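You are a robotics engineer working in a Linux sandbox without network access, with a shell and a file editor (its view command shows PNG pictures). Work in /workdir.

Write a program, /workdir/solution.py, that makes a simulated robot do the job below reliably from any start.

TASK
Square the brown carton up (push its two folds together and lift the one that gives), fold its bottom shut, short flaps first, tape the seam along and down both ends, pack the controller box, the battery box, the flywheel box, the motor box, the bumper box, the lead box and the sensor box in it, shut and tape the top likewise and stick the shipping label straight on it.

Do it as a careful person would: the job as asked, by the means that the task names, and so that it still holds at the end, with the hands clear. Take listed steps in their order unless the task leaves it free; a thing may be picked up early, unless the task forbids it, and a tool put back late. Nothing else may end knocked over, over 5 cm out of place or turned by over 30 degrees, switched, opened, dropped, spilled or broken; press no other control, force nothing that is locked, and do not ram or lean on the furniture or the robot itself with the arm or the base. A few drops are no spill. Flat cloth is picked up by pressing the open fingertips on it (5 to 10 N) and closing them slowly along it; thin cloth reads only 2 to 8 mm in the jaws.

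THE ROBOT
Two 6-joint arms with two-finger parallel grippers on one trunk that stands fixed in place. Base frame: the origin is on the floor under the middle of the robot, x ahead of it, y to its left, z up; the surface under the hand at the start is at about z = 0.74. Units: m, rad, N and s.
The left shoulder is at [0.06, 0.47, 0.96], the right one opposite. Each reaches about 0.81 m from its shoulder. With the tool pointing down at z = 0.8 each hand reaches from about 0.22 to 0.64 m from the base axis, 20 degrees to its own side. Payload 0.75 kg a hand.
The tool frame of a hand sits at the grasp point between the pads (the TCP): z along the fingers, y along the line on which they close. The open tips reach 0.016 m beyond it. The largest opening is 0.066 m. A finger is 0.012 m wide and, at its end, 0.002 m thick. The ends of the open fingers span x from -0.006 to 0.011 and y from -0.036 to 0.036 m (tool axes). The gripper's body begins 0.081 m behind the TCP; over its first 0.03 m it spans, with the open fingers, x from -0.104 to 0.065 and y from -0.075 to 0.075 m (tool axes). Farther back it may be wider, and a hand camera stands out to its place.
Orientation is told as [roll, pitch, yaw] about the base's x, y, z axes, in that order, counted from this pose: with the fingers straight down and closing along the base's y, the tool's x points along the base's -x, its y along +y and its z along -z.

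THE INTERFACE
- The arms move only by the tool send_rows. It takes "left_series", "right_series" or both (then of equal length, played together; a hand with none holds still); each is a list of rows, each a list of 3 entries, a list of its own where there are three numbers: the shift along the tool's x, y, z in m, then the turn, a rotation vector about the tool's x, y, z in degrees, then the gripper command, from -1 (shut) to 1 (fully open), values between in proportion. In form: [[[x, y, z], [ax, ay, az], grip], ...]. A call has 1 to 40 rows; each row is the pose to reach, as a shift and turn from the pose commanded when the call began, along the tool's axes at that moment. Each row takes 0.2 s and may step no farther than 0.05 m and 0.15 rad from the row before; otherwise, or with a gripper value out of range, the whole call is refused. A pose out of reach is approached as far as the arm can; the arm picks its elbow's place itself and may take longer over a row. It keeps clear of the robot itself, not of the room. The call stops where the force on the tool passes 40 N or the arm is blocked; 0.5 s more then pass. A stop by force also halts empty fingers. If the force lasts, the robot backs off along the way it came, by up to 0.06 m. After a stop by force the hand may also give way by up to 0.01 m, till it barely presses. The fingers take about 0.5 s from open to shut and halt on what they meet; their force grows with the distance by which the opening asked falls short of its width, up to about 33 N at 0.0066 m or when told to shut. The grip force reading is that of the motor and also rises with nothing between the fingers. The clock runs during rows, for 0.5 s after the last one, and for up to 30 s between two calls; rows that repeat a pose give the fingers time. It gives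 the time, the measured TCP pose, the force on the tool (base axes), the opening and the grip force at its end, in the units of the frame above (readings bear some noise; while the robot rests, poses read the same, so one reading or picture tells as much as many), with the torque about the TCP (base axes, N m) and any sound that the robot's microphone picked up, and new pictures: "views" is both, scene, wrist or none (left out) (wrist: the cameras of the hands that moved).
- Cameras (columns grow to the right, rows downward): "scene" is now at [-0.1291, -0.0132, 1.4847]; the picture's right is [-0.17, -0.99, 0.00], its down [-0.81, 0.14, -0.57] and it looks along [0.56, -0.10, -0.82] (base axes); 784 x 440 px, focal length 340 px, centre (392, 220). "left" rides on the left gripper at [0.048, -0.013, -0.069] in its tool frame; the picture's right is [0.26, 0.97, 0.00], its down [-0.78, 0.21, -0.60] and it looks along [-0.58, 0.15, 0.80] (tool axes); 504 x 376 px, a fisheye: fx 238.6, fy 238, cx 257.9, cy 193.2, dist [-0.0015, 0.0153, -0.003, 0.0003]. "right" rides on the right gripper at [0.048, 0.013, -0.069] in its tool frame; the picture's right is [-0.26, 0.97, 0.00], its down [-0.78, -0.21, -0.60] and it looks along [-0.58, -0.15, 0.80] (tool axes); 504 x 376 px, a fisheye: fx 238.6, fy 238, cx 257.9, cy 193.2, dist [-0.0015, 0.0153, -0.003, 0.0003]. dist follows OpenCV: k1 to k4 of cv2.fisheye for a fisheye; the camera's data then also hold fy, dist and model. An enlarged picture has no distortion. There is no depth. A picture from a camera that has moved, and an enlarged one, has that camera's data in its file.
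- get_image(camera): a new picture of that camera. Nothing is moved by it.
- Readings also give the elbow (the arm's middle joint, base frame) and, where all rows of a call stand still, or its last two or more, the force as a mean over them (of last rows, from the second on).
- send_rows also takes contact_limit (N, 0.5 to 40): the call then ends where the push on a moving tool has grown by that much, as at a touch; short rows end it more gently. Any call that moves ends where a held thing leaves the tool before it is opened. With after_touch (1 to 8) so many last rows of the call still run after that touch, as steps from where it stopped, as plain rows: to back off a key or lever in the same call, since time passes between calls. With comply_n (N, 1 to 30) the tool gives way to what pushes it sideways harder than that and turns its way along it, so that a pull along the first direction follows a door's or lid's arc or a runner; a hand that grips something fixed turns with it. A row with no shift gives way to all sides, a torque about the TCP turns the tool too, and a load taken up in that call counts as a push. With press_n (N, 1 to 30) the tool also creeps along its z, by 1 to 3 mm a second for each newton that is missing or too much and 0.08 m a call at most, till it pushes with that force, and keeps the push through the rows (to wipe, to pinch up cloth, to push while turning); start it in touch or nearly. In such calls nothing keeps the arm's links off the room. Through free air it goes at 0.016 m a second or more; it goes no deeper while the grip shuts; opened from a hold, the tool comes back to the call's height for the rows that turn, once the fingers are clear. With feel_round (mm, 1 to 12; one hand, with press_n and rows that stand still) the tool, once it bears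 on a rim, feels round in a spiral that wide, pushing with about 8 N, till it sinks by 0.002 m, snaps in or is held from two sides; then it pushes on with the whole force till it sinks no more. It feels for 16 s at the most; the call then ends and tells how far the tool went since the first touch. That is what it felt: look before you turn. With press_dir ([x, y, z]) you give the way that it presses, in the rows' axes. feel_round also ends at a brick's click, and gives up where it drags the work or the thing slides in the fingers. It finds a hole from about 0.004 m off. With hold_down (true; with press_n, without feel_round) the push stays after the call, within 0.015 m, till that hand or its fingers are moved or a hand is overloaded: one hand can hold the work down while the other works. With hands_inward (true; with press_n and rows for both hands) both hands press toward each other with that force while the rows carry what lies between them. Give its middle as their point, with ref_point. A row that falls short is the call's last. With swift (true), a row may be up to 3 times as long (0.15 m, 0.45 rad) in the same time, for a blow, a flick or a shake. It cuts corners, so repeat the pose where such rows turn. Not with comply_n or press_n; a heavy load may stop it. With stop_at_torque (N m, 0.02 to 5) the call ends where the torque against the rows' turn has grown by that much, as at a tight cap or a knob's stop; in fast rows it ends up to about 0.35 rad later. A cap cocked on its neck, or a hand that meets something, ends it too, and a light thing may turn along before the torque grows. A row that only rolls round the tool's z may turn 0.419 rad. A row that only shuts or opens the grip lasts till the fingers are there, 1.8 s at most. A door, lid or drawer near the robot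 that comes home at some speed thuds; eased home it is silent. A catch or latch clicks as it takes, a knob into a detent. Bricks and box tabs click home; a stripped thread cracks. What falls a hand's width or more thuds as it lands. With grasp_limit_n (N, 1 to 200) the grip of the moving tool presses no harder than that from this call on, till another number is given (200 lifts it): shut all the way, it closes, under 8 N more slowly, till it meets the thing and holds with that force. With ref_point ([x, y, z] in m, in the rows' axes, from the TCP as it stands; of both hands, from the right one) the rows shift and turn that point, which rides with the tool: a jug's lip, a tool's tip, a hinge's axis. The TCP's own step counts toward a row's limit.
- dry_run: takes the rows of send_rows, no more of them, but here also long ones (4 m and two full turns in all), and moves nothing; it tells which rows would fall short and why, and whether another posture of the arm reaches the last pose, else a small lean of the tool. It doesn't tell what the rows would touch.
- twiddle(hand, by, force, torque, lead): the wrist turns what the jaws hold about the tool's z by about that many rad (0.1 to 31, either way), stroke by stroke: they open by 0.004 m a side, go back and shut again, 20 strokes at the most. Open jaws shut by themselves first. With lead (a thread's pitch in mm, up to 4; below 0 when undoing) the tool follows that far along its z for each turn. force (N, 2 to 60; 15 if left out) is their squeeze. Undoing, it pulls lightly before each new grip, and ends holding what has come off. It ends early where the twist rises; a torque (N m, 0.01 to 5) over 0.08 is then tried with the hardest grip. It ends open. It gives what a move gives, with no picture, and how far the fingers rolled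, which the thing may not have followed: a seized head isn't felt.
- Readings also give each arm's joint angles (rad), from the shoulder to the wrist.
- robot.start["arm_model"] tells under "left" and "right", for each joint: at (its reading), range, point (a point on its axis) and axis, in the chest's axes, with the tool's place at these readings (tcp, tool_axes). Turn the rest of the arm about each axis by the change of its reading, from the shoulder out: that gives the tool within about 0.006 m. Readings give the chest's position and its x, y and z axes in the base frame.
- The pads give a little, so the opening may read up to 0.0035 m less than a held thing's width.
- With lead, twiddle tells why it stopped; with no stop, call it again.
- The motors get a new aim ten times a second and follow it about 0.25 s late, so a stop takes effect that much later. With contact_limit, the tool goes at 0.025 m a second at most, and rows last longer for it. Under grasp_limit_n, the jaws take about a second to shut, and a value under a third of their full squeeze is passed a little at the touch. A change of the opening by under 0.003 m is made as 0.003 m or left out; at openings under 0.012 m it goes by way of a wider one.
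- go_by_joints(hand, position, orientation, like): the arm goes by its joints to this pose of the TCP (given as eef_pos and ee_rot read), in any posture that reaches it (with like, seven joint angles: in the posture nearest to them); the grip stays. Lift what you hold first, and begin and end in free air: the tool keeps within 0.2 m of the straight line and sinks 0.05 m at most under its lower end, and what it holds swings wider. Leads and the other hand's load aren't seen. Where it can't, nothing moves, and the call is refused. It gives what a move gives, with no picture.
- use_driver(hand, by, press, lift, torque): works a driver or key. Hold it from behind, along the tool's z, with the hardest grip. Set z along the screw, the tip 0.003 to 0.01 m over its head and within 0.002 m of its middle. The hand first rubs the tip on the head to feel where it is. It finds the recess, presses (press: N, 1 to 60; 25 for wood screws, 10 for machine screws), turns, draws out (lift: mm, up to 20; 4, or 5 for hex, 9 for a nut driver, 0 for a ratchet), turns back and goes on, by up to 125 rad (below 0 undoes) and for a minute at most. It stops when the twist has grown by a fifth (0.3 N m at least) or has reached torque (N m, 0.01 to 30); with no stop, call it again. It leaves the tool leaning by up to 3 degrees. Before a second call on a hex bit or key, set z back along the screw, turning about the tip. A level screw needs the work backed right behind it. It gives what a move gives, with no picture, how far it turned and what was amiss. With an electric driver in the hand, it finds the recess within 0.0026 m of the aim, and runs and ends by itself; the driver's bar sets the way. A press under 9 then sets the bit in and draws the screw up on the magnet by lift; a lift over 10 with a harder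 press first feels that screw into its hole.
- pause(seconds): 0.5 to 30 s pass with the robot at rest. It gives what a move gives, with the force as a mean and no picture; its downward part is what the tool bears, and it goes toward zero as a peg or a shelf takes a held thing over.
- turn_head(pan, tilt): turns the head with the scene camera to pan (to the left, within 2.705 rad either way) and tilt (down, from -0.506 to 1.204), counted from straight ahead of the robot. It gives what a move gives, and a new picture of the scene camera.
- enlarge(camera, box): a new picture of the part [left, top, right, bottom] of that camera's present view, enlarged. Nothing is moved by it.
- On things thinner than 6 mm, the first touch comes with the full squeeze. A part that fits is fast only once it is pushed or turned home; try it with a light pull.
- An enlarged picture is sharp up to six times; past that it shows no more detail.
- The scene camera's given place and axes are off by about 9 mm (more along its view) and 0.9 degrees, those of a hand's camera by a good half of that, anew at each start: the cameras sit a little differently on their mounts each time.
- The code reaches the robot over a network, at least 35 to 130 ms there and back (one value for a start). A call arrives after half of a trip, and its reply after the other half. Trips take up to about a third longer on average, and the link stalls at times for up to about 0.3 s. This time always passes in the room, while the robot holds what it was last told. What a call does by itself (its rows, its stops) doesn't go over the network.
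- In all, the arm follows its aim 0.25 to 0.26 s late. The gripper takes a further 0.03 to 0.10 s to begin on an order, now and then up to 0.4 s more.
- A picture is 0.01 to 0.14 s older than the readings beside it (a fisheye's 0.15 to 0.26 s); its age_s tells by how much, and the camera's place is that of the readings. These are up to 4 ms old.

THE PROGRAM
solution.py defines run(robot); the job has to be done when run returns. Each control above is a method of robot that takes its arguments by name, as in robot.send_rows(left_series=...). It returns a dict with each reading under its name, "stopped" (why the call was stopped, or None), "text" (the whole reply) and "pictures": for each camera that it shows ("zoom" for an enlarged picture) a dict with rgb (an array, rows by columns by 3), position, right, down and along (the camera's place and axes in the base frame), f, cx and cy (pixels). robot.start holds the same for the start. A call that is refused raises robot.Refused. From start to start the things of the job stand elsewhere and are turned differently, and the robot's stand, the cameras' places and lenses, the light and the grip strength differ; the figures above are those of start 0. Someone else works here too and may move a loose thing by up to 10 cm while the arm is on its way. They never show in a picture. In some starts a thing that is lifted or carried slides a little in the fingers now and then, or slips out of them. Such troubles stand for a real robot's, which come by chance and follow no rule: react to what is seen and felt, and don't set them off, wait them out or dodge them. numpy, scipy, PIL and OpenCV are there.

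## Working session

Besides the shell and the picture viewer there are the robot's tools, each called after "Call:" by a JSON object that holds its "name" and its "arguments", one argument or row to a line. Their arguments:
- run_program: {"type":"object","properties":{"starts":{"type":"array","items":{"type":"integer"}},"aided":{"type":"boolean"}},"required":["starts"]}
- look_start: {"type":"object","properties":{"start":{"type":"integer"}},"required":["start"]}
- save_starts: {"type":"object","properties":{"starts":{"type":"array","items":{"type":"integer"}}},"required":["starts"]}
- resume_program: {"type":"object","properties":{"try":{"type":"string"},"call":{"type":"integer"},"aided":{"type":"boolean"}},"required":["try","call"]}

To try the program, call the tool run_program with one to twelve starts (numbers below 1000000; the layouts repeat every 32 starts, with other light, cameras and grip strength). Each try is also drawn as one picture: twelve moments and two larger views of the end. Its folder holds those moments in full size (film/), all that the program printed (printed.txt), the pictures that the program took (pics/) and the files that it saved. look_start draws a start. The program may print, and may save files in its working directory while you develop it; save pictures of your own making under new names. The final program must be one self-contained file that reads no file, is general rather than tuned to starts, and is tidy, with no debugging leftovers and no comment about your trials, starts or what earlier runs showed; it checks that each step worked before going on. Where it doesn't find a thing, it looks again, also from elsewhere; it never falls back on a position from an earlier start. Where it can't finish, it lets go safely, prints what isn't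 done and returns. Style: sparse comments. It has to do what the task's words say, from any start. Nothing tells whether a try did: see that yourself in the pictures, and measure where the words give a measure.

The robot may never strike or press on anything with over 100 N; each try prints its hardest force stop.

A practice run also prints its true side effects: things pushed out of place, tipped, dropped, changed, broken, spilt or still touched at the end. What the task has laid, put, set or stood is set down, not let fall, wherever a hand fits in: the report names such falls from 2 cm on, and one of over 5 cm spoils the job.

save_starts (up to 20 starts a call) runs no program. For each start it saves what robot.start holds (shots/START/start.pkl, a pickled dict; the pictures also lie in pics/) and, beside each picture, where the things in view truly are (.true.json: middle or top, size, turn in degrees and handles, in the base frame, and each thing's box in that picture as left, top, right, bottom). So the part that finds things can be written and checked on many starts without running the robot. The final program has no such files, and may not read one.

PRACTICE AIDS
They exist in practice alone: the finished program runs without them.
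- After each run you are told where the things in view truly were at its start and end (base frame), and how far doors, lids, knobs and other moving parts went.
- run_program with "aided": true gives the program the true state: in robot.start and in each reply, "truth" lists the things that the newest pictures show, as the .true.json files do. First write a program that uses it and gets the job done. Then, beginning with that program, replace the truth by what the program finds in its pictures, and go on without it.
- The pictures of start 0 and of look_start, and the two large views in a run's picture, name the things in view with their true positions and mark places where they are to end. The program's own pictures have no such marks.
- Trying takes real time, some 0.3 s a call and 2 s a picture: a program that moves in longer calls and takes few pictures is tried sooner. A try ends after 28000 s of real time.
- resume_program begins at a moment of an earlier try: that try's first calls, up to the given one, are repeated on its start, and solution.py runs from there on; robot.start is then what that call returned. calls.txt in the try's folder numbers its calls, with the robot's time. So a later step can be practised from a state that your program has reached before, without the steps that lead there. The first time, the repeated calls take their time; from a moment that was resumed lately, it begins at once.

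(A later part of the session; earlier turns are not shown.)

```bash
cd /workdir && cat src/see.py
```

```text
# ------------------------------------------------------------------ shapes

BOXES = {  # size, and hue as (red - green, green - blue) of the colour scaled to a top of 1
    "controller": ((0.078, 0.052, 0.024), (-0.18, -0.43)),
    "battery": ((0.088, 0.042, 0.032), (0.18, 0.60)),
    "flywheel": ((0.056, 0.056, 0.020), None),
    "motor": ((0.050, 0.050, 0.038), (0.65, 0.03)),
    "bumper": ((0.064, 0.044, 0.028), (0.47, 0.32)),
    "lead": ((0.070, 0.040, 0.026), (-0.47, 0.33)),
    "sensor": ((0.052, 0.038, 0.022), (0.24, -0.42)),
}
ARM_ERRORS = np.repeat((0.015, 0.05, 0.005, 0.004, 0.008), 3)  # arm joints, wrist joints, base, camera place and turn
CARD, RED = (0.19, 0.215), (0.62, 0.04)


def cuboid(x, y, z):
    return np.array(list(itertools.product(x, y, z)), float)


def prism(profile, near, far=None):
    """A profile in x and z, drawn out along y."""
    return np.array([(x, y, z) for x, z in profile for y in (-near, far or near)])


def disc(x, y, radius, z):
    return np.array([(x + radius * np.cos(a), y + radius * np.sin(a), k) for a in np.arange(24) * np.pi / 12 for k in z])


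def placed(shape, centre, yaw):
    return [centre + piece @ rot_z(rad(yaw)).T for piece in shape]


FLAT = [prism([(-0.205, 0), (-0.205, 0.008), (-0.035, 0.014), (0.205, 0.014), (0.205, 0.006), (0.035, 0)], 0.0485),
        prism([(-0.201, 0.004), (-0.201, 0.008), (-0.039, 0.014), (-0.039, 0.01)], 0.1327),
        prism([(-0.031, 0.01), (-0.031, 0.014), (0.201, 0.014), (0.201, 0.01)], 0.1365),
        prism([(-0.201, 0), (-0.201, 0.004), (0.031, 0.004), (0.031, 0)], 0.1365),
        prism([(0.039, 0), (0.039, 0.004), (0.201, 0.01), (0.201, 0.006)], 0.1327)]
GUN = [cuboid((-0.063, 0.065), (-0.011, 0.011), (0.014, 0.044)), disc(0.125, 0.023, 0.037, (0.055,))]
FEEDER = [cuboid((-0.06, 0.06), (-0.034, 0.075), (0, 0.072))]
LABEL = [cuboid((-0.038, 0.038), (-0.057, 0.057), (0.075,))]
ON_FLAPS, UPRIGHT = 0.187, 0.105  # height of the upper hinges over the table
LEFT, NEAR, RIGHT, FAR = SIDES = (0, 90, 180, 270)  # the carton's walls, as turns from its axis
CLOSED = (90, 90, 90, 90)


def section(notch, shear=90):
    """The outline of the four walls, or of the narrower flaps, with the end walls at that angle."""
    up, out = heading(shear)[:2], heading(shear - 90)[:2]
    return [p for i in (-1, 1) for k in (-1, 1) for p in (vec(i * (0.12 - notch), k * 0.004) + k * 0.085 * up,
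                                                          vec(i * 0.12, 0) + k * (0.085 - notch) * up + i * 0.004 * out)]


def tube(shear, far):
    """The lying carton, its end walls raised by that angle; `far` is how far it reaches beyond its walls' middle."""
    middle = vec(0, 0.004) + 0.085 * heading(shear)[:2]
    return [prism(section(0, shear) + middle, 0.0485), prism(section(0.004, shear) + middle, 0.135, far)]


class Carton:
    """The standing carton: its middle on the table, its long axis, its rim's height and its upper flaps' angles."""

    def __init__(self, centre, axis, rim, angles=(0, 0, 0, 0)):
        self.centre, self.axis, self.rim, self.angles = vec(*centre[:2], TABLE), axis, rim, angles

    def out(self, side):
        return heading(self.axis + side)

    def at(self, along=0.0, near=0.0, up=0.0):
        return self.centre + along * self.out(LEFT) + near * self.out(NEAR) + (self.rim + up) * EZ

    def toward(self, centre, axis, share=1.0):
        return Carton(self.centre + share * (centre - self.centre), self.axis + share * (axis - self.axis), self.rim, self.angles)

    def on_flap(self, side, angle, reach=0.062, off=0.0):
        """A point over the outer face of a flap that is folded in by that angle."""
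        out, c, s = self.out(side), np.cos(rad(angle)), np.sin(rad(angle))
        hinge = self.at() + (0.087 * out if side % 180 else 0.122 * out - 0.004 * EZ)
        return hinge + reach * (c * EZ - s * out) + (0.002 + off) * (c * out + s * EZ)

    def shape(self, angles):
        own = Carton((0, 0), 0, self.rim - TABLE)
        parts = ((0.004, (0, self.rim)), (0, (self.rim - 0.099, self.rim - 0.002)))
        return [np.array([(*p, z) for p in section(notch) for z in heights]) for notch, heights in parts] + [
            np.array([own.on_flap(side, angle, reach, off) + k * (0.116 if side % 180 else 0.081) * own.out(side + 90)
                      for reach, off, k in cuboid((0, 0.086), (-0.004, 0), (-1, 1))]) for side, angle in zip(SIDES, angles)]

    def block(self):
        height = self.rim + max(0.004, 0.086 * np.cos(rad(min(self.angles))))
        return Block(self.centre + height / 2 * EZ, self.axis, (0.248, 0.178, height))


# ------------------------------------------------------------------ pictures

class View:
    """A picture, where its camera truly was, and its colours relative to the table's."""

    def __init__(self, picture, position=None, axes=None, white=None, brink=None):
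        self.picture, self.brink = picture, brink
        self.position = picture["position"] if position is None else position
        self.axes = camera_axes(picture) if axes is None else axes
        self.rgb = cv2.GaussianBlur(picture["rgb"].astype(np.float32), (0, 0), 0.8) + 4
        self.white = self.table_colour() if white is None else white
        tint = self.rgb / self.white
        top = tint.max(-1)
        self.hue = -np.diff(tint, axis=-1) / top[..., None]
        pale = top[(norm(self.hue) < 0.06) & (top > 0.45)]
        self.light = top / (np.percentile(pale, 70) if pale.size > 0.05 * top.size else 1)

    def project(self, points):
        pic, d = self.picture, (points - self.position) @ self.axes
        if pic.get("model") == "fisheye":
            r = norm(d[..., :2]) + 1e-12
            t = np.arctan2(r, d[..., 2])
            scale = t * np.polyval([*pic["dist"][::-1], 1], t * t) / r
        else:
            scale = 1 / np.maximum(d[..., 2], 1e-3)
        return d[..., :2] * scale[..., None] * (pic["f"], pic.get("fy", pic["f"])) + (pic["cx"], pic["cy"])

    def point(self, pixel, z):
        """Where the ray of a pixel comes to the height z."""
        pic = self.picture
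        d = (pixel - vec(pic["cx"], pic["cy"])) / pic["f"] + 1e-9
        ray = self.axes @ vec(*d, norm(d) / np.tan(norm(d)) if pic.get("model") == "fisheye" else 1)
        return self.position + ray * (z - self.position[2]) / ray[2]

    def scale(self, point):
        return self.picture["f"] / norm(point - self.position)

    @staticmethod
    def sample(image, pixels, outside=np.nan):
        return map_coordinates(image, [pixels[..., 1] - 0.5, pixels[..., 0] - 0.5], order=1, cval=outside)

    def read(self, image, points):
        return self.sample(image, self.project(points))

    def table_colour(self):
        points = cuboid(np.linspace(0.3, 0.68, 30), np.linspace(-0.6, 0.4, 60), (TABLE,))
        colours = np.stack([self.read(self.rgb[..., k], points) for k in range(3)], -1)
        colours = colours[np.isfinite(colours[:, 0])]
        return np.median(colours[colours.min(1) > np.percentile(colours.min(1), 75)], 0)

    def likeness(self, hue):
        """How much each pixel has of a hue, from 0 to 1; None stands for black."""
        if hue is None:
            return np.clip((0.68 - self.light) / 0.3, 0, 1) * np.clip((0.2 - norm(self.hue)) / 0.06, 0, 1)
        hue = np.array(hue, np.float32)
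        share = self.hue @ hue / (hue @ hue)
        off = norm(self.hue - share[..., None] * hue) / (0.035 + 0.075 * norm(hue))
        fits = np.clip(2 - off, 0, 1) * np.clip((1.7 - share) / 0.25, 0, 1) * np.clip((self.light - 0.14) / 0.06, 0, 1)
        return np.clip(share, 0, 1) * fits

    def card(self):
        """The likeness to card; NaN where something dark stands before it, and on the table's brown edge."""
        dark = (self.light < 0.3) & (norm(self.hue) < 0.15)
        dark = cv2.morphologyEx(dark.astype(np.uint8), cv2.MORPH_OPEN, np.ones((9, 9), np.uint8))
        if self.brink is not None:
            (a, b, c), pic = self.brink @ camera_axes(self.picture), self.picture
            rows, columns = np.indices(dark.shape)
            dark[a * (columns - pic["cx"]) + b * (rows - pic["cy"]) + c * pic["f"] < 0] = 1
        return np.where(cv2.dilate(dark, np.ones((5, 5), np.uint8)), np.float32("nan"), self.likeness(CARD))

    def outline(self, pieces, spacing=0.005):
        """Points on the silhouette of convex pieces, and its direction at each."""
        axes = frame(np.vstack(pieces).mean(0) - self.position, x=EY)

        def flat(points):
            d = (points - self.position) @ axes
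            return d[..., :2] / d[..., 2:]

        rings = [v[cv2.convexHull(flat(v).astype(np.float32) * 1000, returnPoints=False)[:, 0]] for v in pieces]
        found = []
        for ring in rings:
            for a, b in zip(ring, np.roll(ring, -1, 0)):
                n = int(round(norm(b - a) / spacing))
                found += [np.r_[a + (b - a) * (k + 0.5) / n, unit(b - a)] for k in range(n)]
        points, along = np.hsplit(np.array(found), 2)
        beside = flat(points) + 0.002 * unit(flat(points + 0.001 * along) - flat(points))[:, ::-1] * (1, -1)
        keep = np.ones(len(points), bool)
        for ring in rings:
            a = flat(ring)
            outward = (np.roll(a, -1, 0) - a)[:, ::-1] * (1, -1)
            keep &= ((beside[:, None] - a) * outward).sum(-1).max(1) > 0
        return points[keep], along[keep]

    def normals(self, points, along):
        pixels = self.project(points)
        return pixels, unit(self.project(points + 0.001 * along) - pixels)[:, ::-1] * (1, -1)

    def edges(self, field, points, along, reach):
        """The steps in a field near outline points: which have one, their normals, and the pixels of the steps."""
        pixels, normal = self.normals(points, along)
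        offsets = np.arange(-np.ceil(reach) - 4, np.ceil(reach) + 4.1, 0.5)
        profile = self.sample(field, pixels[:, None] + normal[:, None] * offsets[:, None])
        total = np.cumsum(np.nan_to_num(profile), 1)
        step = (2 * total[:, 6:-6] - total[:, :-12] - total[:, 12:]) / 6
        step[np.isnan(profile[:, :-12] + profile[:, 12:])] = 0
        offsets = offsets[6:-6] + 0.25
        best = np.argmax((step * (1 - 0.25 * np.abs(offsets) / offsets.max()))[:, 1:-1], 1) + 1
        a, b, c = (step[np.arange(len(step)), best + k] for k in (-1, 0, 1))
        at = offsets[best] + 0.25 * np.clip((a - c) / np.minimum(a - 2 * b + c, -1e-6), -2, 2)
        return (b > 0.33) & (b >= a - 0.01) & (b >= c - 0.01), normal, pixels + normal * at[:, None]

    def search(self, field, shape, centre, yaws, radius, step):
        """The place on a grid round the centre, and the yaw, at which a shape's outline has the most contrast."""
        grid = np.arange(-radius, radius + step / 2, step)
        shifts, width = cuboid(grid, grid, (0,)), max(2.0, 0.8 * step * self.scale(centre))
        field, best = cv2.GaussianBlur(np.nan_to_num(field), (0, 0), width / 2), (-9.0,)
        for yaw in yaws:
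            points, along = self.outline(placed(shape, centre, yaw), max(0.006, 1.2 * step))
            normal, pixels = self.normals(points, along)[1] * width, self.project(points + shifts[:, None])
            score = np.nan_to_num(self.sample(field, pixels - normal) - self.sample(field, pixels + normal)).mean(1)
            best = max(best, (score.max(), centre + shifts[score.argmax()], yaw), key=lambda b: b[0])
        return best[1:]

    def fit(self, field, shape, centre, yaw, reaches=(0.008, 0.004, 0.003)):
        """Slides a shape onto the edges of a field; gives its place, its yaw and the share of its outline found."""
        scale, share = self.scale(centre), 0.0
        for reach in reaches:
            points, along = self.outline(placed(shape, centre, yaw), 0.003)
            good, normal, target = self.edges(field, points, along, reach * scale)
            if good.sum() < 12:
                return centre, yaw, 0.0

            def misfit(x):
                moved = centre + vec(x[0], x[1], 0) + (points[good] - centre) @ rot_z(x[2]).T
                return np.r_[((self.project(moved) - target[good]) * normal[good]).sum(1) / scale / reach, x * (3, 3, 0.3)]

            result = least_squares(misfit, np.zeros(3), loss="cauchy", f_scale=0.3, x_scale=(1, 1, 10))
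            if norm(result.x[:2]) > 0.005 + 2 * reach:
                return centre, yaw, 0.0
            centre, yaw = centre + vec(*result.x[:2], 0), yaw + np.degrees(result.x[2])
            visible = max(np.isfinite(self.read(field, points)).sum(), 0.6 * len(points))
            share = np.clip(2 - 2 * np.abs(result.fun[:-3]), 0, 1).sum() / visible
        return centre, yaw, share

    def blobs(self, field, area, z):
        """Middles of the patches of a field that are about as large as an area, the largest first."""
        size = 1 + 2 * int(0.005 * self.scale(vec(0.45, 0, TABLE)))
        mask = cv2.morphologyEx((field > 0.6).astype(np.uint8), cv2.MORPH_CLOSE, np.ones((size, size), np.uint8))
        stats, middles = cv2.connectedComponentsWithStats(mask)[2:]
        found = [(n, self.point(middle + 0.5, z)) for n, middle in zip(stats[1:, 4], middles[1:]) if n > 15]
        found = [(n / self.scale(p) ** 2 / area, p) for n, p in found if 0.2 < p[0] < 0.85 and -0.8 < p[1] < 0.75]
        return [p for n, p in sorted(found, key=lambda f: -f[0]) if 0.12 < n < 8]

    def find_box(self, name, near=None, floor=TABLE):
        """The box as a Block, on whichever face it lies, and how well it fits."""
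        size, hue = BOXES[name]
        field, best = self.likeness(hue), (None, 0.0)
        spots = self.blobs(field, size[0] * size[1], floor + 0.015)[:6] if near is None else [near]
        for order in ((0, 1, 2), (0, 2, 1), (1, 2, 0)):
            x, y, z = (size[k] for k in order)
            shape = [CORNERS * (x, y, z) / 2]
            for spot in spots:
                spot = vec(*spot[:2], floor + z / 2)
                centre, yaw, share = self.fit(field, shape, *self.search(field, shape, spot, range(0, 180, 12), 0.024, 0.004))
                inside = np.nan_to_num(self.read(field, centre + CORNERS * (x, y, z) / 4 @ rot_z(rad(yaw)).T)).mean()
                if inside > 0.4 and share > best[1] + 0.1 * (best[0] is not None and best[0].size[2] != z):
                    best = Block(centre, yaw, (x, y, z)), share
            if best[1] > 0.8:
                break
        return best

    def find_swing(self, name, hand, corners):
        """By how many degrees the box in a hand has swung round the pads; its corners are those it had in the tool frame."""
        field, rim = self.likeness(BOXES[name][1]) - 0.4, np.linspace(corners[:, None], corners, 5).reshape(-1, 3)

        def cover(angle, slid):
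            pixels = self.project(hand.p + ((rim - PAD) @ rot_y(rad(angle)).T + PAD + slid * EZ) @ hand.R.T)
            return field[cv2.fillConvexPoly(np.zeros(field.shape, np.uint8), cv2.convexHull(np.int32(pixels)), 1) > 0].sum()

        return max(itertools.product(range(-72, 73, 8), (-0.004, 0.002, 0.008)), key=lambda option: cover(*option))[0]

    def find_flat(self, centre=None, yaw=None, radius=0.024):
        field = self.card()
        if centre is None:
            centre, yaw = self.search(field, FLAT, vec(0.42, -0.1, TABLE), range(-138, -41, 6), 0.3, 0.02)
        guess = self.search(field, FLAT, centre, yaw + np.arange(-9, 10, 3), radius, radius / 5)
        return self.fit(field, FLAT, *guess, reaches=(0.012, 0.006, 0.003))

    def find_card(self, build, options, centre, yaw):
        """The option whose shape fits the card best, near a place or else farther off: (option, centre, yaw, share)."""
        field, best = self.card(), (None, centre, yaw, 0.0)
        for wide in (False, True):
            for option in options:
                shape = build(option)
                guess = self.search(field, shape, centre, yaw + np.arange(-40, 41, 10), 0.144, 0.016) if wide else (centre, yaw)
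                guess = self.search(field, shape, guess[0], guess[1] + np.arange(-8, 9, 4), 0.024, 0.006)
                best = max(best, (option, *self.fit(field, shape, *guess, reaches=(0.012, 0.007))), key=lambda b: b[3])
            if best[3] > 0.45:
                break
        return best

    def find_gun(self):
        field = self.likeness(RED)
        fits = [self.fit(field, GUN, *self.search(field, GUN, vec(*spot[:2], TABLE), range(-60, 61, 5), 0.03, 0.006))
                for spot in self.blobs(field, 0.005, TABLE + 0.03)[:5]]
        return max(fits, key=lambda f: f[2], default=(None, 0.0, 0.0))

    def find_label(self, near=None):
        """The label on its feeder: looked for where it was and at the dark feeder, and placed by its own edges."""
        dark, pale = self.likeness(None), np.clip((self.light - 0.4) / 0.4, 0, 1)
        guesses = [self.search(dark, FEEDER, vec(*spot[:2], TABLE), range(-130, -45, 6), 0.048, 0.008)
                   for spot in self.blobs(dark, 0.016, TABLE + 0.04)[:5]] + ([near] if near else [])
        guesses = [self.search(pale, LABEL, centre, yaw + np.arange(-12, 13, 3), 0.018, 0.003) for centre, yaw in guesses]
        fits = [self.fit(pale, LABEL, *guess, reaches=(0.004, 0.003)) for guess in guesses]
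        return max(fits, key=lambda f: f[2], default=(None, 0.0, 0.0))

    def find_label_over(self, spot, axis, profile):
        """The label, of this shape from the side, on or over the carton."""
        pale = np.clip(1.4 - norm(cv2.GaussianBlur(self.hue, (0, 0), 1)) / 0.16, 0, 1)
        shape = [prism(profile, 0.038)]
        guess = self.search(pale, shape, spot, axis + np.arange(-28, 29, 4), 0.032, 0.004)
        return self.fit(pale, shape, *guess, reaches=(0.005, 0.003))

    def stripe(self, points, along, across):
        """How clearly a band as wide as the tape stands out from the card at points of its middle line."""
        def colour(off):
            patch = cuboid(np.linspace(-0.005, 0.005, 7), off + np.linspace(-0.004, 0.004, 7), (0,))[:, :2] @ np.array([along, across])
            logs = np.log([self.read(self.rgb[..., k], points[:, None] + patch).mean(1) for k in range(3)]).T
            return logs - 0.5 * logs.mean(1, keepdims=True)

        steps = [[norm(colour(off + k * 0.015) - colour(off + k * 0.034)) for k in (-1, 1)] for off in np.linspace(-0.012, 0.012, 5)]
        return np.nan_to_num(np.fmin.reduce(steps, 1)).max(0)

    def find_table(self):
        """Two points on the table's near edge, and the y of its left edge."""
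        pale = np.clip(1.5 - norm(cv2.GaussianBlur(self.hue, (0, 0), 1.5)) / 0.03, 0, 1) * (self.light > 0.4)
        ends = [cuboid((right, left), (-0.5, 0.4), (TABLE,))[::3] for right, left, _ in cuboid(*[np.arange(0.16, 0.36, 0.002)] * 2, (0,))]
        lines = np.linspace(*np.swapaxes(ends, 0, 1), 60)
        steps = np.nansum(self.read(pale, lines + 0.003 * EX) - self.read(pale, lines - 0.003 * EX), 0)
        ys = np.arange(0.3, 0.85, 0.005)
        columns = np.nan_to_num(self.read(pale, cuboid(np.arange(0.32, 0.66, 0.005), ys, (TABLE,)))).reshape(-1, len(ys)).mean(0)
        return ends[steps.argmax()], ys[np.argmax(np.cumsum(columns - 0.35))]


class Eyes:
    """Takes pictures with the calibrated cameras."""

    def __init__(self, rig):
        self.rig = rig
        self.error = np.zeros(6)
        self.whole = rig.robot.turn_head(pan=0.0, tilt=0.9)["pictures"]["scene"]
        view = View(self.whole)
        self.white = {"scene": view.white}
        self.brink = np.cross(*view.find_table()[0] - view.position)

    @staticmethod
    def scene_camera(picture, error):
        return picture["position"] + error[:3], expm(error[3:]) @ camera_axes(picture)

    def hand_camera(self, h, q, offset, base, mount):
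        (p, R), (place, axes) = fk(h, q + offset)[:2], self.rig.arm[h].eye
        return p + base + R @ (place + mount[:3]), R @ expm(mount[3:]) @ axes

    def scene(self, points=None):
        """A new picture of the scene camera, enlarged on these points."""
        if points is None:
            picture = self.rig.robot.get_image(camera="scene")["pictures"]["scene"]
        else:
            pixels = View(self.whole, *self.scene_camera(self.whole, self.error), self.white["scene"]).project(points)
            size = vec(*self.whole["rgb"].shape[1::-1])
            half = size * np.clip((np.ptp(pixels, axis=0) / size).max(), 1 / 5, 1) / 2
            middle = np.clip((pixels.min(0) + pixels.max(0)) / 2, half, size - half)
            box = [int(k) for k in (*(middle - half), *(middle + half))]
            picture = self.rig.robot.enlarge(camera="scene", box=box)["pictures"]["zoom"]
        return View(picture, *self.scene_camera(picture, self.error), self.white["scene"], self.brink)

    def hand(self, h):
        rig, arm = self.rig, self.rig.arm[h]
        rig.play({h: [(arm.want, arm.gap, arm.push)]}, views="wrist")
        camera = self.hand_camera(h, rig.joints(h), arm.offset, arm.base, arm.mount)
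        return View(rig.last["pictures"][h], *camera, self.white.get(h))

    def postures(self, h, target, direction, spread, distances):
        """Easy postures in free air from which a hand's camera looks at the target in about that direction."""
        rig, (place, axes), poses = self.rig, self.rig.arm[h].eye, []
        for *off, roll, far in rig.random.uniform((-1, -1, -1, 0, distances[0]), (1, 1, 1, 2 * np.pi, distances[1]), (1500, 5)):
            look = unit(direction + np.multiply(off, spread))
            R = frame(look, x=EX + 0.01 * EZ) @ rot_z(roll) @ rot_x(-0.25) @ axes.T
            poses.append(Pose(target - far * look - R @ place, R))
        Q = rig.arm[h].postures(poses).reshape(-1, 6)
        Q = Q[(margin(Q) > 0.2) & (np.abs(Q[:, 4]) > 0.3) & (Q[:, 2] > 0.7) & (np.abs(Q[:, 3]) < 2.3)]
        Q = Q[rig.clearance(h, Q) > 0.04] if len(Q) else Q
        if not len(Q):
            raise Failed(f"the {h} hand finds no place to look from")
        return Q

    def peer(self, h, target, direction, spread=0.3, distances=(0.16, 0.3)):
        Q = self.postures(h, target, direction, spread, distances)
        self.rig.travel(h, Q[np.argmin(norm(Q - REST))])
        return self.hand(h)

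    def viewpoints(self, h, target, count):
        """Postures that show the target and tell the most about the arm's errors."""
        Q = self.postures(h, target, vec(0.3, 0.45 * SIDE[h], -1), (0.6, 0.65, 0), (0.27, 0.38))
        errors = np.array([np.hstack([jacobian(h, q), np.eye(6)[:, :3], np.kron(np.eye(2), fk(h, q)[1])]) for q in Q])
        gains = errors.swapaxes(1, 2) @ (errors / np.repeat((0.002, 0.005), 3)[:, None] ** 2)
        known, chosen = np.diag(ARM_ERRORS ** -2), []
        for _ in range(count):
            i = np.argmax(np.linalg.slogdet(known + gains)[1])
            known, gains[i] = known + gains[i], 0
            chosen.append(Q[i])
        return sorted(chosen, key=lambda q: (q[4] < 0, q[5]))

    def calibrate(self, shots, centre, yaw):
        """Fits the errors of both arms and of all cameras to views (camera, joint angles, View) of the flat carton."""
        spread = np.r_[np.repeat((0.007, 0.012), 3), 0.05, 0.05, 5, ARM_ERRORS, ARM_ERRORS]
        x = np.zeros(len(spread))

        def unpack(x):
            e = x * spread
            return e[:6], (centre + vec(e[6], e[7], 0), yaw + e[8]), {h: np.split(a, (6, 9)) for h, a in zip(HANDS, np.split(e[9:], 2))}

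        def aim_views(x):
            error, flat, arms = unpack(x)
            for h, q, view in shots:
                view.position, view.axes = self.hand_camera(h, q, *arms[h]) if h in arms else self.scene_camera(view.picture, error)
            return flat

        def misfit(x):
            at, turn = aim_views(x)
            off = np.concatenate([((view.project(at + points @ rot_z(rad(turn)).T) - target) * normal).sum(1)
                                  for view, points, normal, target in seen])
            scale = max(0.6, reach / 3)
            return np.r_[0.5 * scale * np.sign(off) * np.sqrt(np.log1p((off / scale) ** 2)), x]

        fields = [view.card() for _, _, view in shots]
        places = [view.find_flat(centre, yaw, 0.06)[:2] for _, _, view in shots]
        for reach in (12, 12, 6, 3, 2):
            seen, counts = [], []
            for (_, _, view), field, (at, turn) in zip(shots, fields, places):
                points, along = view.outline(placed(FLAT, at, turn), 0.008)
                good, normal, target = view.edges(field, points, along, reach)
                seen.append((view, (points[good] - at) @ rot_z(rad(turn)), normal[good], target[good]))
                counts.append(good.mean())
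            result = least_squares(misfit, x, max_nfev=15)
            x = result.x
            places = [aim_views(x)] * len(shots)
        self.error, flat, arms = unpack(x)
        for h, (offset, base, mount) in arms.items():
            self.rig.arm[h].offset, self.rig.arm[h].base, self.rig.arm[h].mount = offset, base, mount
        log("cal res", np.median(np.abs(result.fun)).round(2), np.round(counts, 2))  #D
        return flat, counts
```

```bash
cd /workdir && cat src/paths.py src/dev.py
```

```text
# ------------------------------------------------------------------ where the hands go on the carton

def leant(toward, degrees, twist=0):
    """Tool axes with the wrist and the tool's x leaning toward a level direction."""
    return frame(leaning(toward, degrees), x=toward) @ rot_z(rad(twist))


def sliding(h, places, lean, twist):
    """Fingertips on top of the flat carton, which they take through these places."""
    def pose(centre, yaw, up=0.0, force=0.0):
        outward = SIDE[h] * heading(yaw)
        return tip_at(centre + 0.12 * outward + (0.014 + up) * EZ, leant(outward, lean, twist), 0.04, -force * EZ)

    return [pose(*places[0], 0.07), pose(*places[0], 0.01), *(pose(*place, 0, 9) for place in places), pose(*places[-1]), pose(*places[-1], 0.05)]


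def at_fold(h, fold, u, squeeze, lift=0.0, up=0.0):
    """A shut hand at its fold of the flat carton; `fold` is the left one."""
    if h == "left":
        return tip_at(fold + (squeeze / 2 - 0.004) * u + up * EZ, leant(-u, 27), SHUT)
    return tip_at(fold + (0.42 - squeeze / 2) * u + (0.002 + lift + up) * EZ, leant(-u, 10), SHUT)


def at_corner(h, foot, u, shear):
    """The left hand behind the tube's foot, the right one over its raised corner."""
    squeeze = np.interp(shear, (25, 60, 90, 100), (0.016, 0.008, 0.008, 0))
    if h == "left":
        return tip_at(foot + 0.003 * EZ + (squeeze / 2 - 0.006) * u, leant(-u, np.interp(shear, (35, 90), (27, 50))), SHUT)
    up = u * np.cos(rad(shear)) + EZ * np.sin(rad(shear))
    R = leant(-u, np.interp(shear, (30, 90, 115), (10, 27, 38)))
    down = np.interp(shear, (70, 97), (0, 0.012)) * unit(up + EZ)
    return tip_at(foot + (0.244 - squeeze / 2) * u + 0.17 * up + 0.008 * EZ + R @ vec(-0.011, 0, 0.014) - down, R, SHUT)


def raising(h, fold, u, first, slide):
    """Poses that take the tube from one angle to square, while its foot slides."""
    shears = np.linspace(first, 90, 8)
    return [at_corner(h, fold + u * slide * (shear - first + 20) / (110 - first), u, shear) for shear in shears]


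def standing_up(h, centre, yaw, shear, far, goal, pitch, most):
    """Pinching the near short flaps and tipping the lying carton over its far edge: approach, turn, and leaving."""
    height = np.interp(pitch, (15, 35), (0.058, 0.04))
    ahead = heading(yaw + wrap(goal.axis - yaw, 180) + 90)
    start, end = centre + far * heading(yaw + 90), goal.centre - 0.089 * ahead

    def pose(share, turn, rise, back=0.0, gap=SHUT):
        u = heading(yaw + share * wrap(goal.axis - yaw, 180))
        v = np.cross(EZ, u)
        grip = (SIDE[h] * 0.122 + (height + 0.085) / np.tan(rad(shear))) * u - (far + 0.112) * v + (0.089 + height) * EZ
        dip = rad(pitch + min(turn, most))
        R = frame(v * np.cos(dip) - EZ * np.sin(dip), y=-u)
        return Pose(start + (end - start) * share + rise * EZ + expm(-u * rad(turn)) @ grip - back * R[:, 2], R, gap)

    lifted = [pose(share, share * most, 0.016) for share in np.linspace(0, 1, 9)]
    return ([pose(0, 0, 0.02, 0.06, 0.055), pose(0, 0, 0.005, 0.045, 0.055), pose(0, 0, 0, 0, 0.055)],
            lifted + [pose(1, most, 0), pose(1, 90, -0.002)], [pose(1, 90, 0, 0.02, 0.045), pose(1, 90, 0, 0.05, 0.045).moved(-0.03 * ahead)])


def short_flap(h, carton, angle, steep=0, reach=0.062, off=0.001):
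    side = LEFT if h == "left" else RIGHT
    lean = np.interp(angle, (0, 60, 90, 150), (50, 35, 25, 6)) + steep
    return tip_at(carton.on_flap(side, angle, reach, off), leant(carton.out(side), lean, 180), SHUT)


def long_flap(h, carton, angle, skew, lean, off=0.001):
    """The left hand on the far long flap, the right one on the near one; while they push sideways, they face each other."""
    side, along = FAR if h == "left" else NEAR, 0.032 - SIDE[h] * np.interp(angle, (45, 85), (0, 0.018))
    R = leant(carton.out(side + skew + (h == "left") * angle / 6), lean + np.interp(angle, (0, 90), (8, 0)))
    return tip_at(carton.on_flap(side, angle, 0.064, off) + along * carton.out(LEFT), R, SHUT if h == "left" else 0.04)


def straddling(carton, up=0.0):
    """The open left hand with a finger on either long flap."""
    return tip_at(carton.at(0.07, 0, 0.007 + up), leant(carton.out(-15), 45), OPEN)


def dragging(carton, centre, axis, first, last, flip):
    """Pinching the near long flap and taking it along; the hand leans in the flap's plane."""
    def pinch(share, up, gap):
        there = carton.toward(centre, axis, share)
        R = frame(leaning(there.out(LEFT), first + share * (last - first)), y=flip * there.out(NEAR))
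        return Pose(there.at(0, 0.087, 0.066 + up), R, gap)

    return [pinch(0, 0.05, 0.055), pinch(0, 0, 0.055), *(pinch(k, 0.001, SHUT) for k in np.linspace(0, 1, 5)), pinch(1, 0.06, 0.045)]


# The gun's frame: x along its handle to the nose, z up as it lies, the origin in the handle's middle.
GUN_TOOL = leant(-EX, 36)
GUN_GRIP = vec(0.04, 0, -0.012) - 0.01 * GUN_TOOL[:, 2]
ROLLER = vec(0.232, -0.031, 0)
GUN_BALLS = np.array([(-0.045, 0, 0, 0.022), (0.19, -0.012, 0, 0.03), (0.222, -0.025, 0, 0.026)]
                     + [(*p[:2], 0, 0.034) for p in disc(0.125, 0.023, 0.027, (0,))[::4]])


def in_hand(points):
    return (points - GUN_GRIP) @ GUN_TOOL


GUN_LOAD = np.c_[in_hand(GUN_BALLS[:, :3]), GUN_BALLS[:, 3]], 4.5, in_hand(vec(0.11, 0.012, 0)), in_hand(ROLLER)


def gun_path(centre, yaw, raised):
    """Down to the lying gun and up again; with the nose raised over the table, the wrist stays bent."""
    axes = rot_z(rad(yaw))
    return [Pose(centre + (0.029 + up) * EZ + axes @ GUN_GRIP, axes @ rot_y(-rad(raised) * up / 0.12) @ GUN_TOOL, 0.056)
            for up in (0.12, 0.045, 0.02, 0, 0.12)]


def rolling(carton, along, up, tilt, inward=0.0, down=0.0, twist=0.0):
    """The gun over the seam: its roller's place, its handle's angle from the axis, its push, and its twist in the jaws."""
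    t, w = carton.out(LEFT), carton.out(NEAR)
    axes = frame(w, x=-t * np.cos(rad(tilt)) - EZ * np.sin(rad(tilt)))
    push = -np.sign(along) * inward * t - down * EZ
    return Pose(carton.at(along, 0, up) + 0.0014 * push + axes @ rot_z(-rad(twist)) @ (GUN_GRIP - ROLLER), axes @ GUN_TOOL, SHUT, push)


def tape_stroke(carton, slant):
    """To the right wall, up it, over its edge, and along the seam past its middle. The gun pushes as nearly lengthwise as it can."""
    wall = [(-0.138, up, min(180 - slant, 123 + 480 * (carton.rim + up))) for up in (-0.045, -0.033, -0.021, -0.01, -0.001, 0.006)]
    return ([(-0.17, 0.0, 140), (-0.162, *wall[0][1:])], wall, [(-0.134, 0.02, 150), (-0.124, 0.028, 125), (-0.114, 0.028, 102)],
            [(-0.114, 0.016, 102), (-0.04, 0.016, 109), (0.035, 0.016, 116)], [(0.03, 0.05, 116), (-0.03, 0.16, 124)])


def cornering(h, carton, centre, axis, corner, lean, flip):
    """Open fingers to either side of an upright edge, which they take along; the other hand has the opposite edge."""
    z = leaning(unit((shoulder(h) - carton.centre) * (1, 1, 0)), lean)

    def pose(share, off=0.0, up=0.0):
        there = carton.toward(centre, axis, share)
        out = -SIDE[h] * there.out(corner)
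        edge = there.at(0.124 * np.sign(out @ there.out(LEFT)), 0.089 * np.sign(out @ there.out(NEAR)), up - 0.016)
        return Pose(edge + (off - 0.024) * out, frame(z, y=flip * np.cross(EZ, out)), OPEN)

    return [pose(0, 0.035, 0.07), pose(0, 0.025), *(pose(k) for k in np.linspace(0, 1, 10)), pose(1, 0.025), pose(1, 0.035, 0.07)]


def laying_down(h, carton, centre, axis, lean, twist, first):
    """A pad on either end wall, beside the near wall: lifted there, the carton tips over by its own weight."""
    start = carton.at(0, 0.069) * (1, 1, 0)

    def pose(share, height, roll, off=0.0, force=24.0):
        along = heading(carton.axis + share * (axis - carton.axis))
        outward = -SIDE[h] * along
        R = expm(along * rad(first + roll)) @ leant(outward, lean, twist)
        pad = start + share * (centre - start) * (1, 1, 0) + (TABLE + height) * EZ + (0.124 + off) * outward
        return tip_at(pad - np.sign(R[:, 1] @ outward) * OPEN / 2 * R[:, 1], R, OPEN, -force * outward)

    return ([pose(0, 0.185, 0, 0.06, 0), pose(0, 0.153, 0, 0.02, 0)], [pose(0, 0.153, 0, 0, 0), pose(0, 0.153, 0)],
            [pose(0, 0.17, 0), pose(0.15, 0.2, 0), pose(0.4, 0.232, 0), pose(0.7, 0.235, 20), pose(1, 0.232, 40)],
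            [pose(1, 0.156, 40), pose(1, 0.158, 40, 0.02, 0), pose(1, 0.19, 40, 0.06, 0)])


def stowing(carton, spot, lean, slide):
    """Down the carton's middle, where the hand has room, and only then along to the box's place."""
    down = box_grasp(spot, 0, lean, 0, slide)
    along = (down.p - carton.centre) @ carton.out(LEFT)

    def pose(share, z, start_lean=12):
        at = down.p + (1 - share) * (0.004 - along) * carton.out(LEFT)
        return Pose(vec(*at[:2], z), leant(carton.out(LEFT), start_lean + share * (lean - start_lean)), down.gap)

    low = TABLE + (0.102 if along > 0 else 0.085)
    return [pose(0, TABLE + 0.27, 26), pose(0.1, TABLE + 0.16), pose(0.92, max(low, down.p[2] + 0.03)), down.moved(0.02 * EZ), down]


def wedging(carton):
    """The open right hand: one finger folds the right short flap, then both sink between the short flaps' edges."""
    R, t = leant(carton.out(NEAR), 15), carton.out(LEFT)
    fold = [carton.on_flap(RIGHT, angle, 0.066, 0.001) + OPEN / 2 * t for angle in range(0, 91, 10)]
    way = [carton.at(-0.125, 0, 0.11), carton.at(-0.115, 0, 0.064), *fold, carton.at(0, 0, -0.01), carton.at(0, 0, -0.028)]
    return [tip_at(p - 0.008 * carton.out(NEAR), R, OPEN) for p in way]


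def pinning(carton):
    """The left hand folds the left short flap, in step with the wedge, and keeps it down from near its crease."""
    R = leant(carton.out(LEFT), 44)
    way = [carton.on_flap(LEFT, 0, 0.06, 0.045), carton.on_flap(LEFT, 0, 0.055, 0.015)]
    way += [carton.on_flap(LEFT, angle, np.interp(angle, (0, 105), (0.055, 0.038)), 0.002) for angle in np.linspace(0, 105, 10)]
    return [tip_at(p, R, SHUT) for p in way + way[-1:] * 2]


def changing_flaps(h, carton, *how):
    """A hand's way from the short flaps to its long flap."""
    start = long_flap(h, carton, 0, *how, off=0.03)
    if h == "left":
        R = leant(carton.out(-20), 41)
        way = [tip_at(carton.at(0.145, 0, 0.065), R, SHUT), tip_at(carton.at(0.16, -0.125, 0.07), R, SHUT)]
    else:
        wedge = wedging(carton)[-1]
        way = [wedge.moved(-0.14 * wedge.R[:, 2]), start.moved(0.055 * EZ)]
    return way + [start]


def pinching(point, ahead, pitch, roll, gap=SHUT):
    """The right hand with one finger over the other, its tips at a point."""
    return tip_at(point, frame(leaning(-ahead, 90 - pitch), y=roll * EZ), gap)


def peeling(centre, yaw, pitch, roll):
    """To the label's free end, and up with it so that it peels off its backing."""
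    ahead = heading(yaw + 90)
    return [pinching(centre + (0.075 + up) * EZ + (on - 0.045) * ahead, ahead, pitch, roll, gap) for on, up, gap in (
        (-0.05, 0.04, 0.03), (-0.03, 0.008, 0.03), (0, 0.005, 0.03), (0.008, 0.035, SHUT), (0.018, 0.075, SHUT), (0, 0.13, SHUT))]


LABEL_LOAD = [(x, 0, z, 0.032) for x in (-0.016, 0.016) for z in (0.035, 0.07, 0.1)]
LABEL_OFF = -0.041


def label_profile(pitch, droop, up=0.0):
    """The held label from the side, with its free end where it belongs: that end, its bend, the fingertips, the held end."""
    end = vec(0.057, up)
    bend = end + 0.069 * heading(180 - droop)[:2]
    return [end, bend, bend + 0.028 * heading(180 - pitch)[:2], bend + 0.045 * heading(180 - pitch)[:2]]


def labelling(spot, axis, pitch, roll):
    """The hanging label's end comes down first, and the hand lays the rest down round it; then the way out."""
    ahead, droop = heading(axis), pitch + 13
    way = [label_profile(pitch, *k)[2] for k in ((droop, 0.05), (droop, 0.016), (droop, 0), (droop - 14, 0), (13, 0), (0, -0.001))]
    poses = [pinching(spot + along * ahead + up * EZ, ahead, pitch, roll) for along, up in way + [(-0.04, 0.013), (-0.085, 0.013), (-0.12, 0.07)]]
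    return poses[:6], [pose.moved(gap=0.012) for pose in poses[6:]]


def dabbing(carton, along, up=0.0, gap=0.034):
    """The left hand's fingertips on the label, one to either side of its middle line."""
    return tip_at(carton.at(along, LABEL_OFF, 0.008 + up), leant(carton.out(-10), 45), gap)

# ---- dev helpers
import json, pickle, traceback, re
np.set_printoptions(precision=3, suppress=True, linewidth=170)
def log(*a):
    with open("log.txt", "a") as f: print(*a, file=f)
STATE = None
class Counter:
    def __init__(self, robot, n=0): self.r, self.n, self.start, self.Refused, self.truth = robot, n, robot.start, robot.Refused, {}; self.note(robot.start)
    def note(self, r):
        for t in r.get("truth", []): self.truth[t["name"]] = t
    def __getattr__(self, name):
        if name.startswith("__"): raise AttributeError(name)
        f = getattr(self.r, name)
        def call(**k):
            self.n += 1
            try: r = f(**k)
            except self.Refused as e:
                self.n -= 1; log(f"   #{self.n} {name} REFUSED {str(e)[:200]}"); raise
            self.note(r)
            if r.get("stopped"): log(f"   #{self.n} {name} STOP {r['stopped'][:120]}")
            for line in r.get("text", "").split("\n"):
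                if line.strip() and "allow a turn" not in line and "stops so far" not in line and "rip" not in line.replace("grip", "") and "snap" not in line and not line.startswith(("t:", "left_", "right_", "chest", "head", "truth")) and "png" not in line and name not in ("enlarge", "get_image") and not (r.get("stopped") and r["stopped"][:20] in line): log(f"   #{self.n} {name}: {line[:200]}")
            return r
        return call
def rep(g, tag, *hands):
    for h in hands or HANDS:
        a, b = g.pose(h), g.aim(h)
        log(f"{tag} #{g.robot.n} t={g.last['t']:.0f} {h[0]} tip{a.tip} e{((a.tip-b.tip)*1000).round(0)} r{np.degrees(logm(a.R@b.R.T)).round(0)} F{g.force(h).round(0)} w{g.width(h)*1000:.1f}")
def tr(g, key="carton"):
    out = []
    for t in g.robot.truth.values():
        if key in t["name"]:
            n = t["name"].replace("brown carton ", "").replace(" flap", "").replace("bottom", "b").replace("top", "t")
            if "now" in t: out.append(f"{n}={t['now']:.0f}")
            elif "inside" not in n: out.append(f"{n}:{t.get('top', t.get('centre'))} y{t.get('yaw')} t{t.get('tilt')}")
    log("   T", "; ".join(sorted(out)))
def cmp_box(g, name, box, share, tag):
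    t = g.robot.truth.get(name + " box")
    if box is None or t is None: log("   see", name, "none" if box is None else box.centre, round(share, 2), tag)
    elif tag is not False or share < 0.7: log("   see", name, {True: "near", False: "far"}.get(tag, tag), ((box.centre - t["centre"]) * 1000).round(), f"yaw {wrap(box.yaw - t['yaw'], 90):.0f} share {share:.2f}")
def cmp_grasp(g, h, name, box, how):
    t = g.robot.truth.get(name + " box"); a = g.pose(h)
    if t: log("   grasp", name, h, how, "finger-truth y", round((a.p - t["centre"]) @ a.R[:, 1] * 1000), "box", ((box.centre - t["centre"]) * 1000).round(), "lag", (g.lag(h) * 1000).round(), "w", round((g.width(h) - across(box, how[0])) * 1000, 1))
def cmp_held(j):
    h, name, home, how = j.held; t = j.rig.robot.truth.get(name + " box"); p = j.rig.pose(h); g = box_grasp(home, 0, *how)
    if t: log("   held shift", (((np.array(t["centre"]) - p.p) @ p.R - (home.centre - g.p) @ g.R) * 1000).round(), "tilt", t.get("tilt"))
def cmp_all(j):
    T = j.rig.robot.truth
    if not T: return
    out = [f"{k[:3]}{((j.things[k].centre - T[k + ' box']['centre'])[:2] * 1000).round()}{wrap(j.things[k].yaw - T[k + ' box']['yaw'], 90):.0f}" for k in BOXES if k + " box" in T]
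    t = T.get("red tape gun")
    if t and j.gun: out.append(f"gun{((j.gun[0] - t['handles'][0])[:2] * 1000).round()}{j.gun[1] - t['yaw']:.0f}")
    t = T.get("shipping label")
    if t: out.append(f"label{((j.label[0] - t['centre'])[:2] * 1000).round()}{j.label[1] - t['yaw']:.0f}" if j.label else "NO LABEL")
    log("survey", " ".join(out), np.round(j.edges, 2))
def truth_of(g, name, key="now"):
    t = g.robot.truth.get("brown carton " + name)
    return None if t is None else t.get(key)
def cmp_tube(g, centre, yaw, shear, share):
    t = g.robot.truth.get("brown carton inside"); e = ""
    if t:
        u = heading(t["yaw"]); e = ((centre - vec(*t["top"][:2], TABLE) - 0.045 * np.cross(EZ, u)) * 1000).round()[:2], round(yaw - t["yaw"]), truth_of(g, "right wall"), truth_of(g, "left wall")
    log("   tube", centre[:2], round(yaw), "shear", shear, f"share {share:.2f} err", *e)
def cmp_carton(g, centre, axis, angles, share):
    T = g.robot.truth; t = T.get("brown carton inside"); e = ""
    if t: e = ((centre - vec(*t["top"][:2], TABLE)) * 1000).round()[:2], round(wrap(axis - t["yaw"], 180)), "tilt", t.get("tilt"), " ".join(f"{k.split()[2][0]}{k.split()[3][0]}{v['now']:.0f}" for k, v in sorted(T.items()) if "now" in v and abs(v["now"]) > 1.5)
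    log("   carton", centre[:2], round(axis), angles, f"share {share:.2f} err", *e)
def cmp_gun(g, centre, yaw, share):
    t = g.robot.truth.get("red tape gun")
    log("   gun", f"share {share:.2f}", t and (((centre - t["handles"][0]) * 1000).round()[:2], round(yaw - t["yaw"])))
def cmp_label(j, centre, yaw, share):
    t = j.rig.robot.truth.get("shipping label"); c = j.carton; e = ""
    loc = lambda p: ((p - c.at(0, LABEL_OFF)) @ np.array([c.out(LEFT), c.out(NEAR)]).T * 1000).round()
    k = j.rig.robot.truth.get("brown carton inside")
    if t and k: e = "true", loc(np.array(t["centre"]) - k["top"] + c.centre), round(wrap(t["yaw"] + 90 - k["yaw"], 180), 1), "tilt", t.get("tilt"), t["foot_top_z"]
    log("   label", loc(centre), f"{yaw - c.axis:.1f} share {share:.2f}", *e)
def rep_roller(j, twist=0, force=0):
    g, c = j.rig, j.carton; A = g.arm["right"]; axes = np.array([c.out(LEFT), c.out(NEAR), EZ])
    at = lambda P: (axes @ (P.p + P.R @ A.point - c.at()) * 1000).round()
    k = g.robot.truth.get("red tape gun"); tru = ""
    if k:
        ins = g.robot.truth["brown carton inside"]; tc = Carton(np.array(ins["top"][:2]), c.axis + wrap(ins["yaw"] - c.axis, 180), c.rim); A2 = np.array([tc.out(LEFT), tc.out(NEAR), EZ])
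        t = A2[0]; o, m = np.array(k["handles"][0]), np.array(k["centre"]); d = m - o
        psi = np.arctan2(-d[2], -d @ t) + np.arctan2(0.0175, 0.0935); ug = -(t * np.cos(psi) + EZ * np.sin(psi))
        tru = f"true{(A2 @ (m + 0.1385 * ug - 0.0485 * np.cross(A2[1], ug) + A2[1] * (d @ A2[1]) * 1.48 - tc.at()) * 1000).round()} psi{np.degrees(psi):.0f} yw{np.degrees(d @ A2[1] / 0.095):.0f}"
    log(f"  #{g.robot.n} f{force:.0f} tw{twist:.0f} read{at(g.pose('right'))} {tru} F{(axes @ g.force('right')).round()} w{g.width('right') * 1000:.1f}".replace(".]", "]").replace(". ", " "), *[w for w in g.heard if w in ("rip", "snap", "snip", "cut", "thud")])
def freeze(o, memo):
    if isinstance(o, Counter): return ("__robot__",)
    if type(o).__name__ in globals() and type(o).__module__ == __name__:
        if id(o) in memo: return ("__ref__", id(o))
        memo[id(o)] = 1
        return ("__obj__", type(o).__name__, id(o), freeze(o.__dict__, memo))
    if isinstance(o, dict):
        if id(o) in memo: return ("__ref__", id(o))
        memo[id(o)] = o
        return ("__dict__", id(o), {k: (v * 0 if k == "rgb" else {} if k == "pictures" else freeze(v, memo)) for k, v in o.items()})
    if isinstance(o, (list, tuple)): return ("__seq__", type(o), [freeze(v, memo) for v in o])
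    return o
def thaw(o, memo, robot):
    if not isinstance(o, tuple): return o
    if o[0] == "__robot__": return robot
    if o[0] == "__ref__": return memo[o[1]]
    if o[0] == "__seq__": return o[1](thaw(v, memo, robot) for v in o[2])
    if o[0] == "__dict__":
        d = memo[o[1]] = {}; d.update({k: thaw(v, memo, robot) for k, v in o[2].items()}); return d
    x = memo[o[2]] = object.__new__(globals()[o[1]]); x.__dict__ = thaw(o[3], memo, robot); return x
def ck(j, name):
    import zlib
    r = j.rig.robot; open(f"{name}.ck", "wb").write(zlib.compress(pickle.dumps((r.n, name, r.truth, freeze(j, {}))))); log(f"CK {name} #{r.n} t={j.rig.last['t']:.0f}")
def snap(j, P=(0.4, -0.05, 0.85), r=0.2, key="carton"):
    j.eyes.scene(Block(P, 0, (r, 2 * r, r)).corners())
    if key: tr(j.rig, key)
def dev_run(robot, steps):
    import zlib
    robot = Counter(robot)
    if STATE:
        robot.n, name, robot.truth, st = pickle.loads(zlib.decompress(STATE)); robot.note(robot.start); j = thaw(st, {}, robot)
        if name in steps: steps = steps[steps.index(name) + 1:]
    else: j = Job(robot)
    for k, v in dict(held=None, levels=[FLOOR] * 3, unpacked=list(BOXES)).items(): j.__dict__.setdefault(k, v)
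    if j.eyes: j.eyes.__dict__.setdefault("brink", None)
    for s in steps:
        for attempt in range(2):
            try:
                n = s.rstrip("0123456789"); (getattr(j, n) if hasattr(j, n) else lambda: globals()[n](j))(); ck(j, s); break
            except Exception as e:
                log(f"FAIL #{robot.n}", ">".join(f"{f.name}:{f.lineno}" for f in traceback.extract_tb(e.__traceback__)[1:]), repr(e))
                if not isinstance(e, (Failed, robot.Refused)): return
                j.stand_clear()
        else: return
    log("DONE")
STOP = None
```

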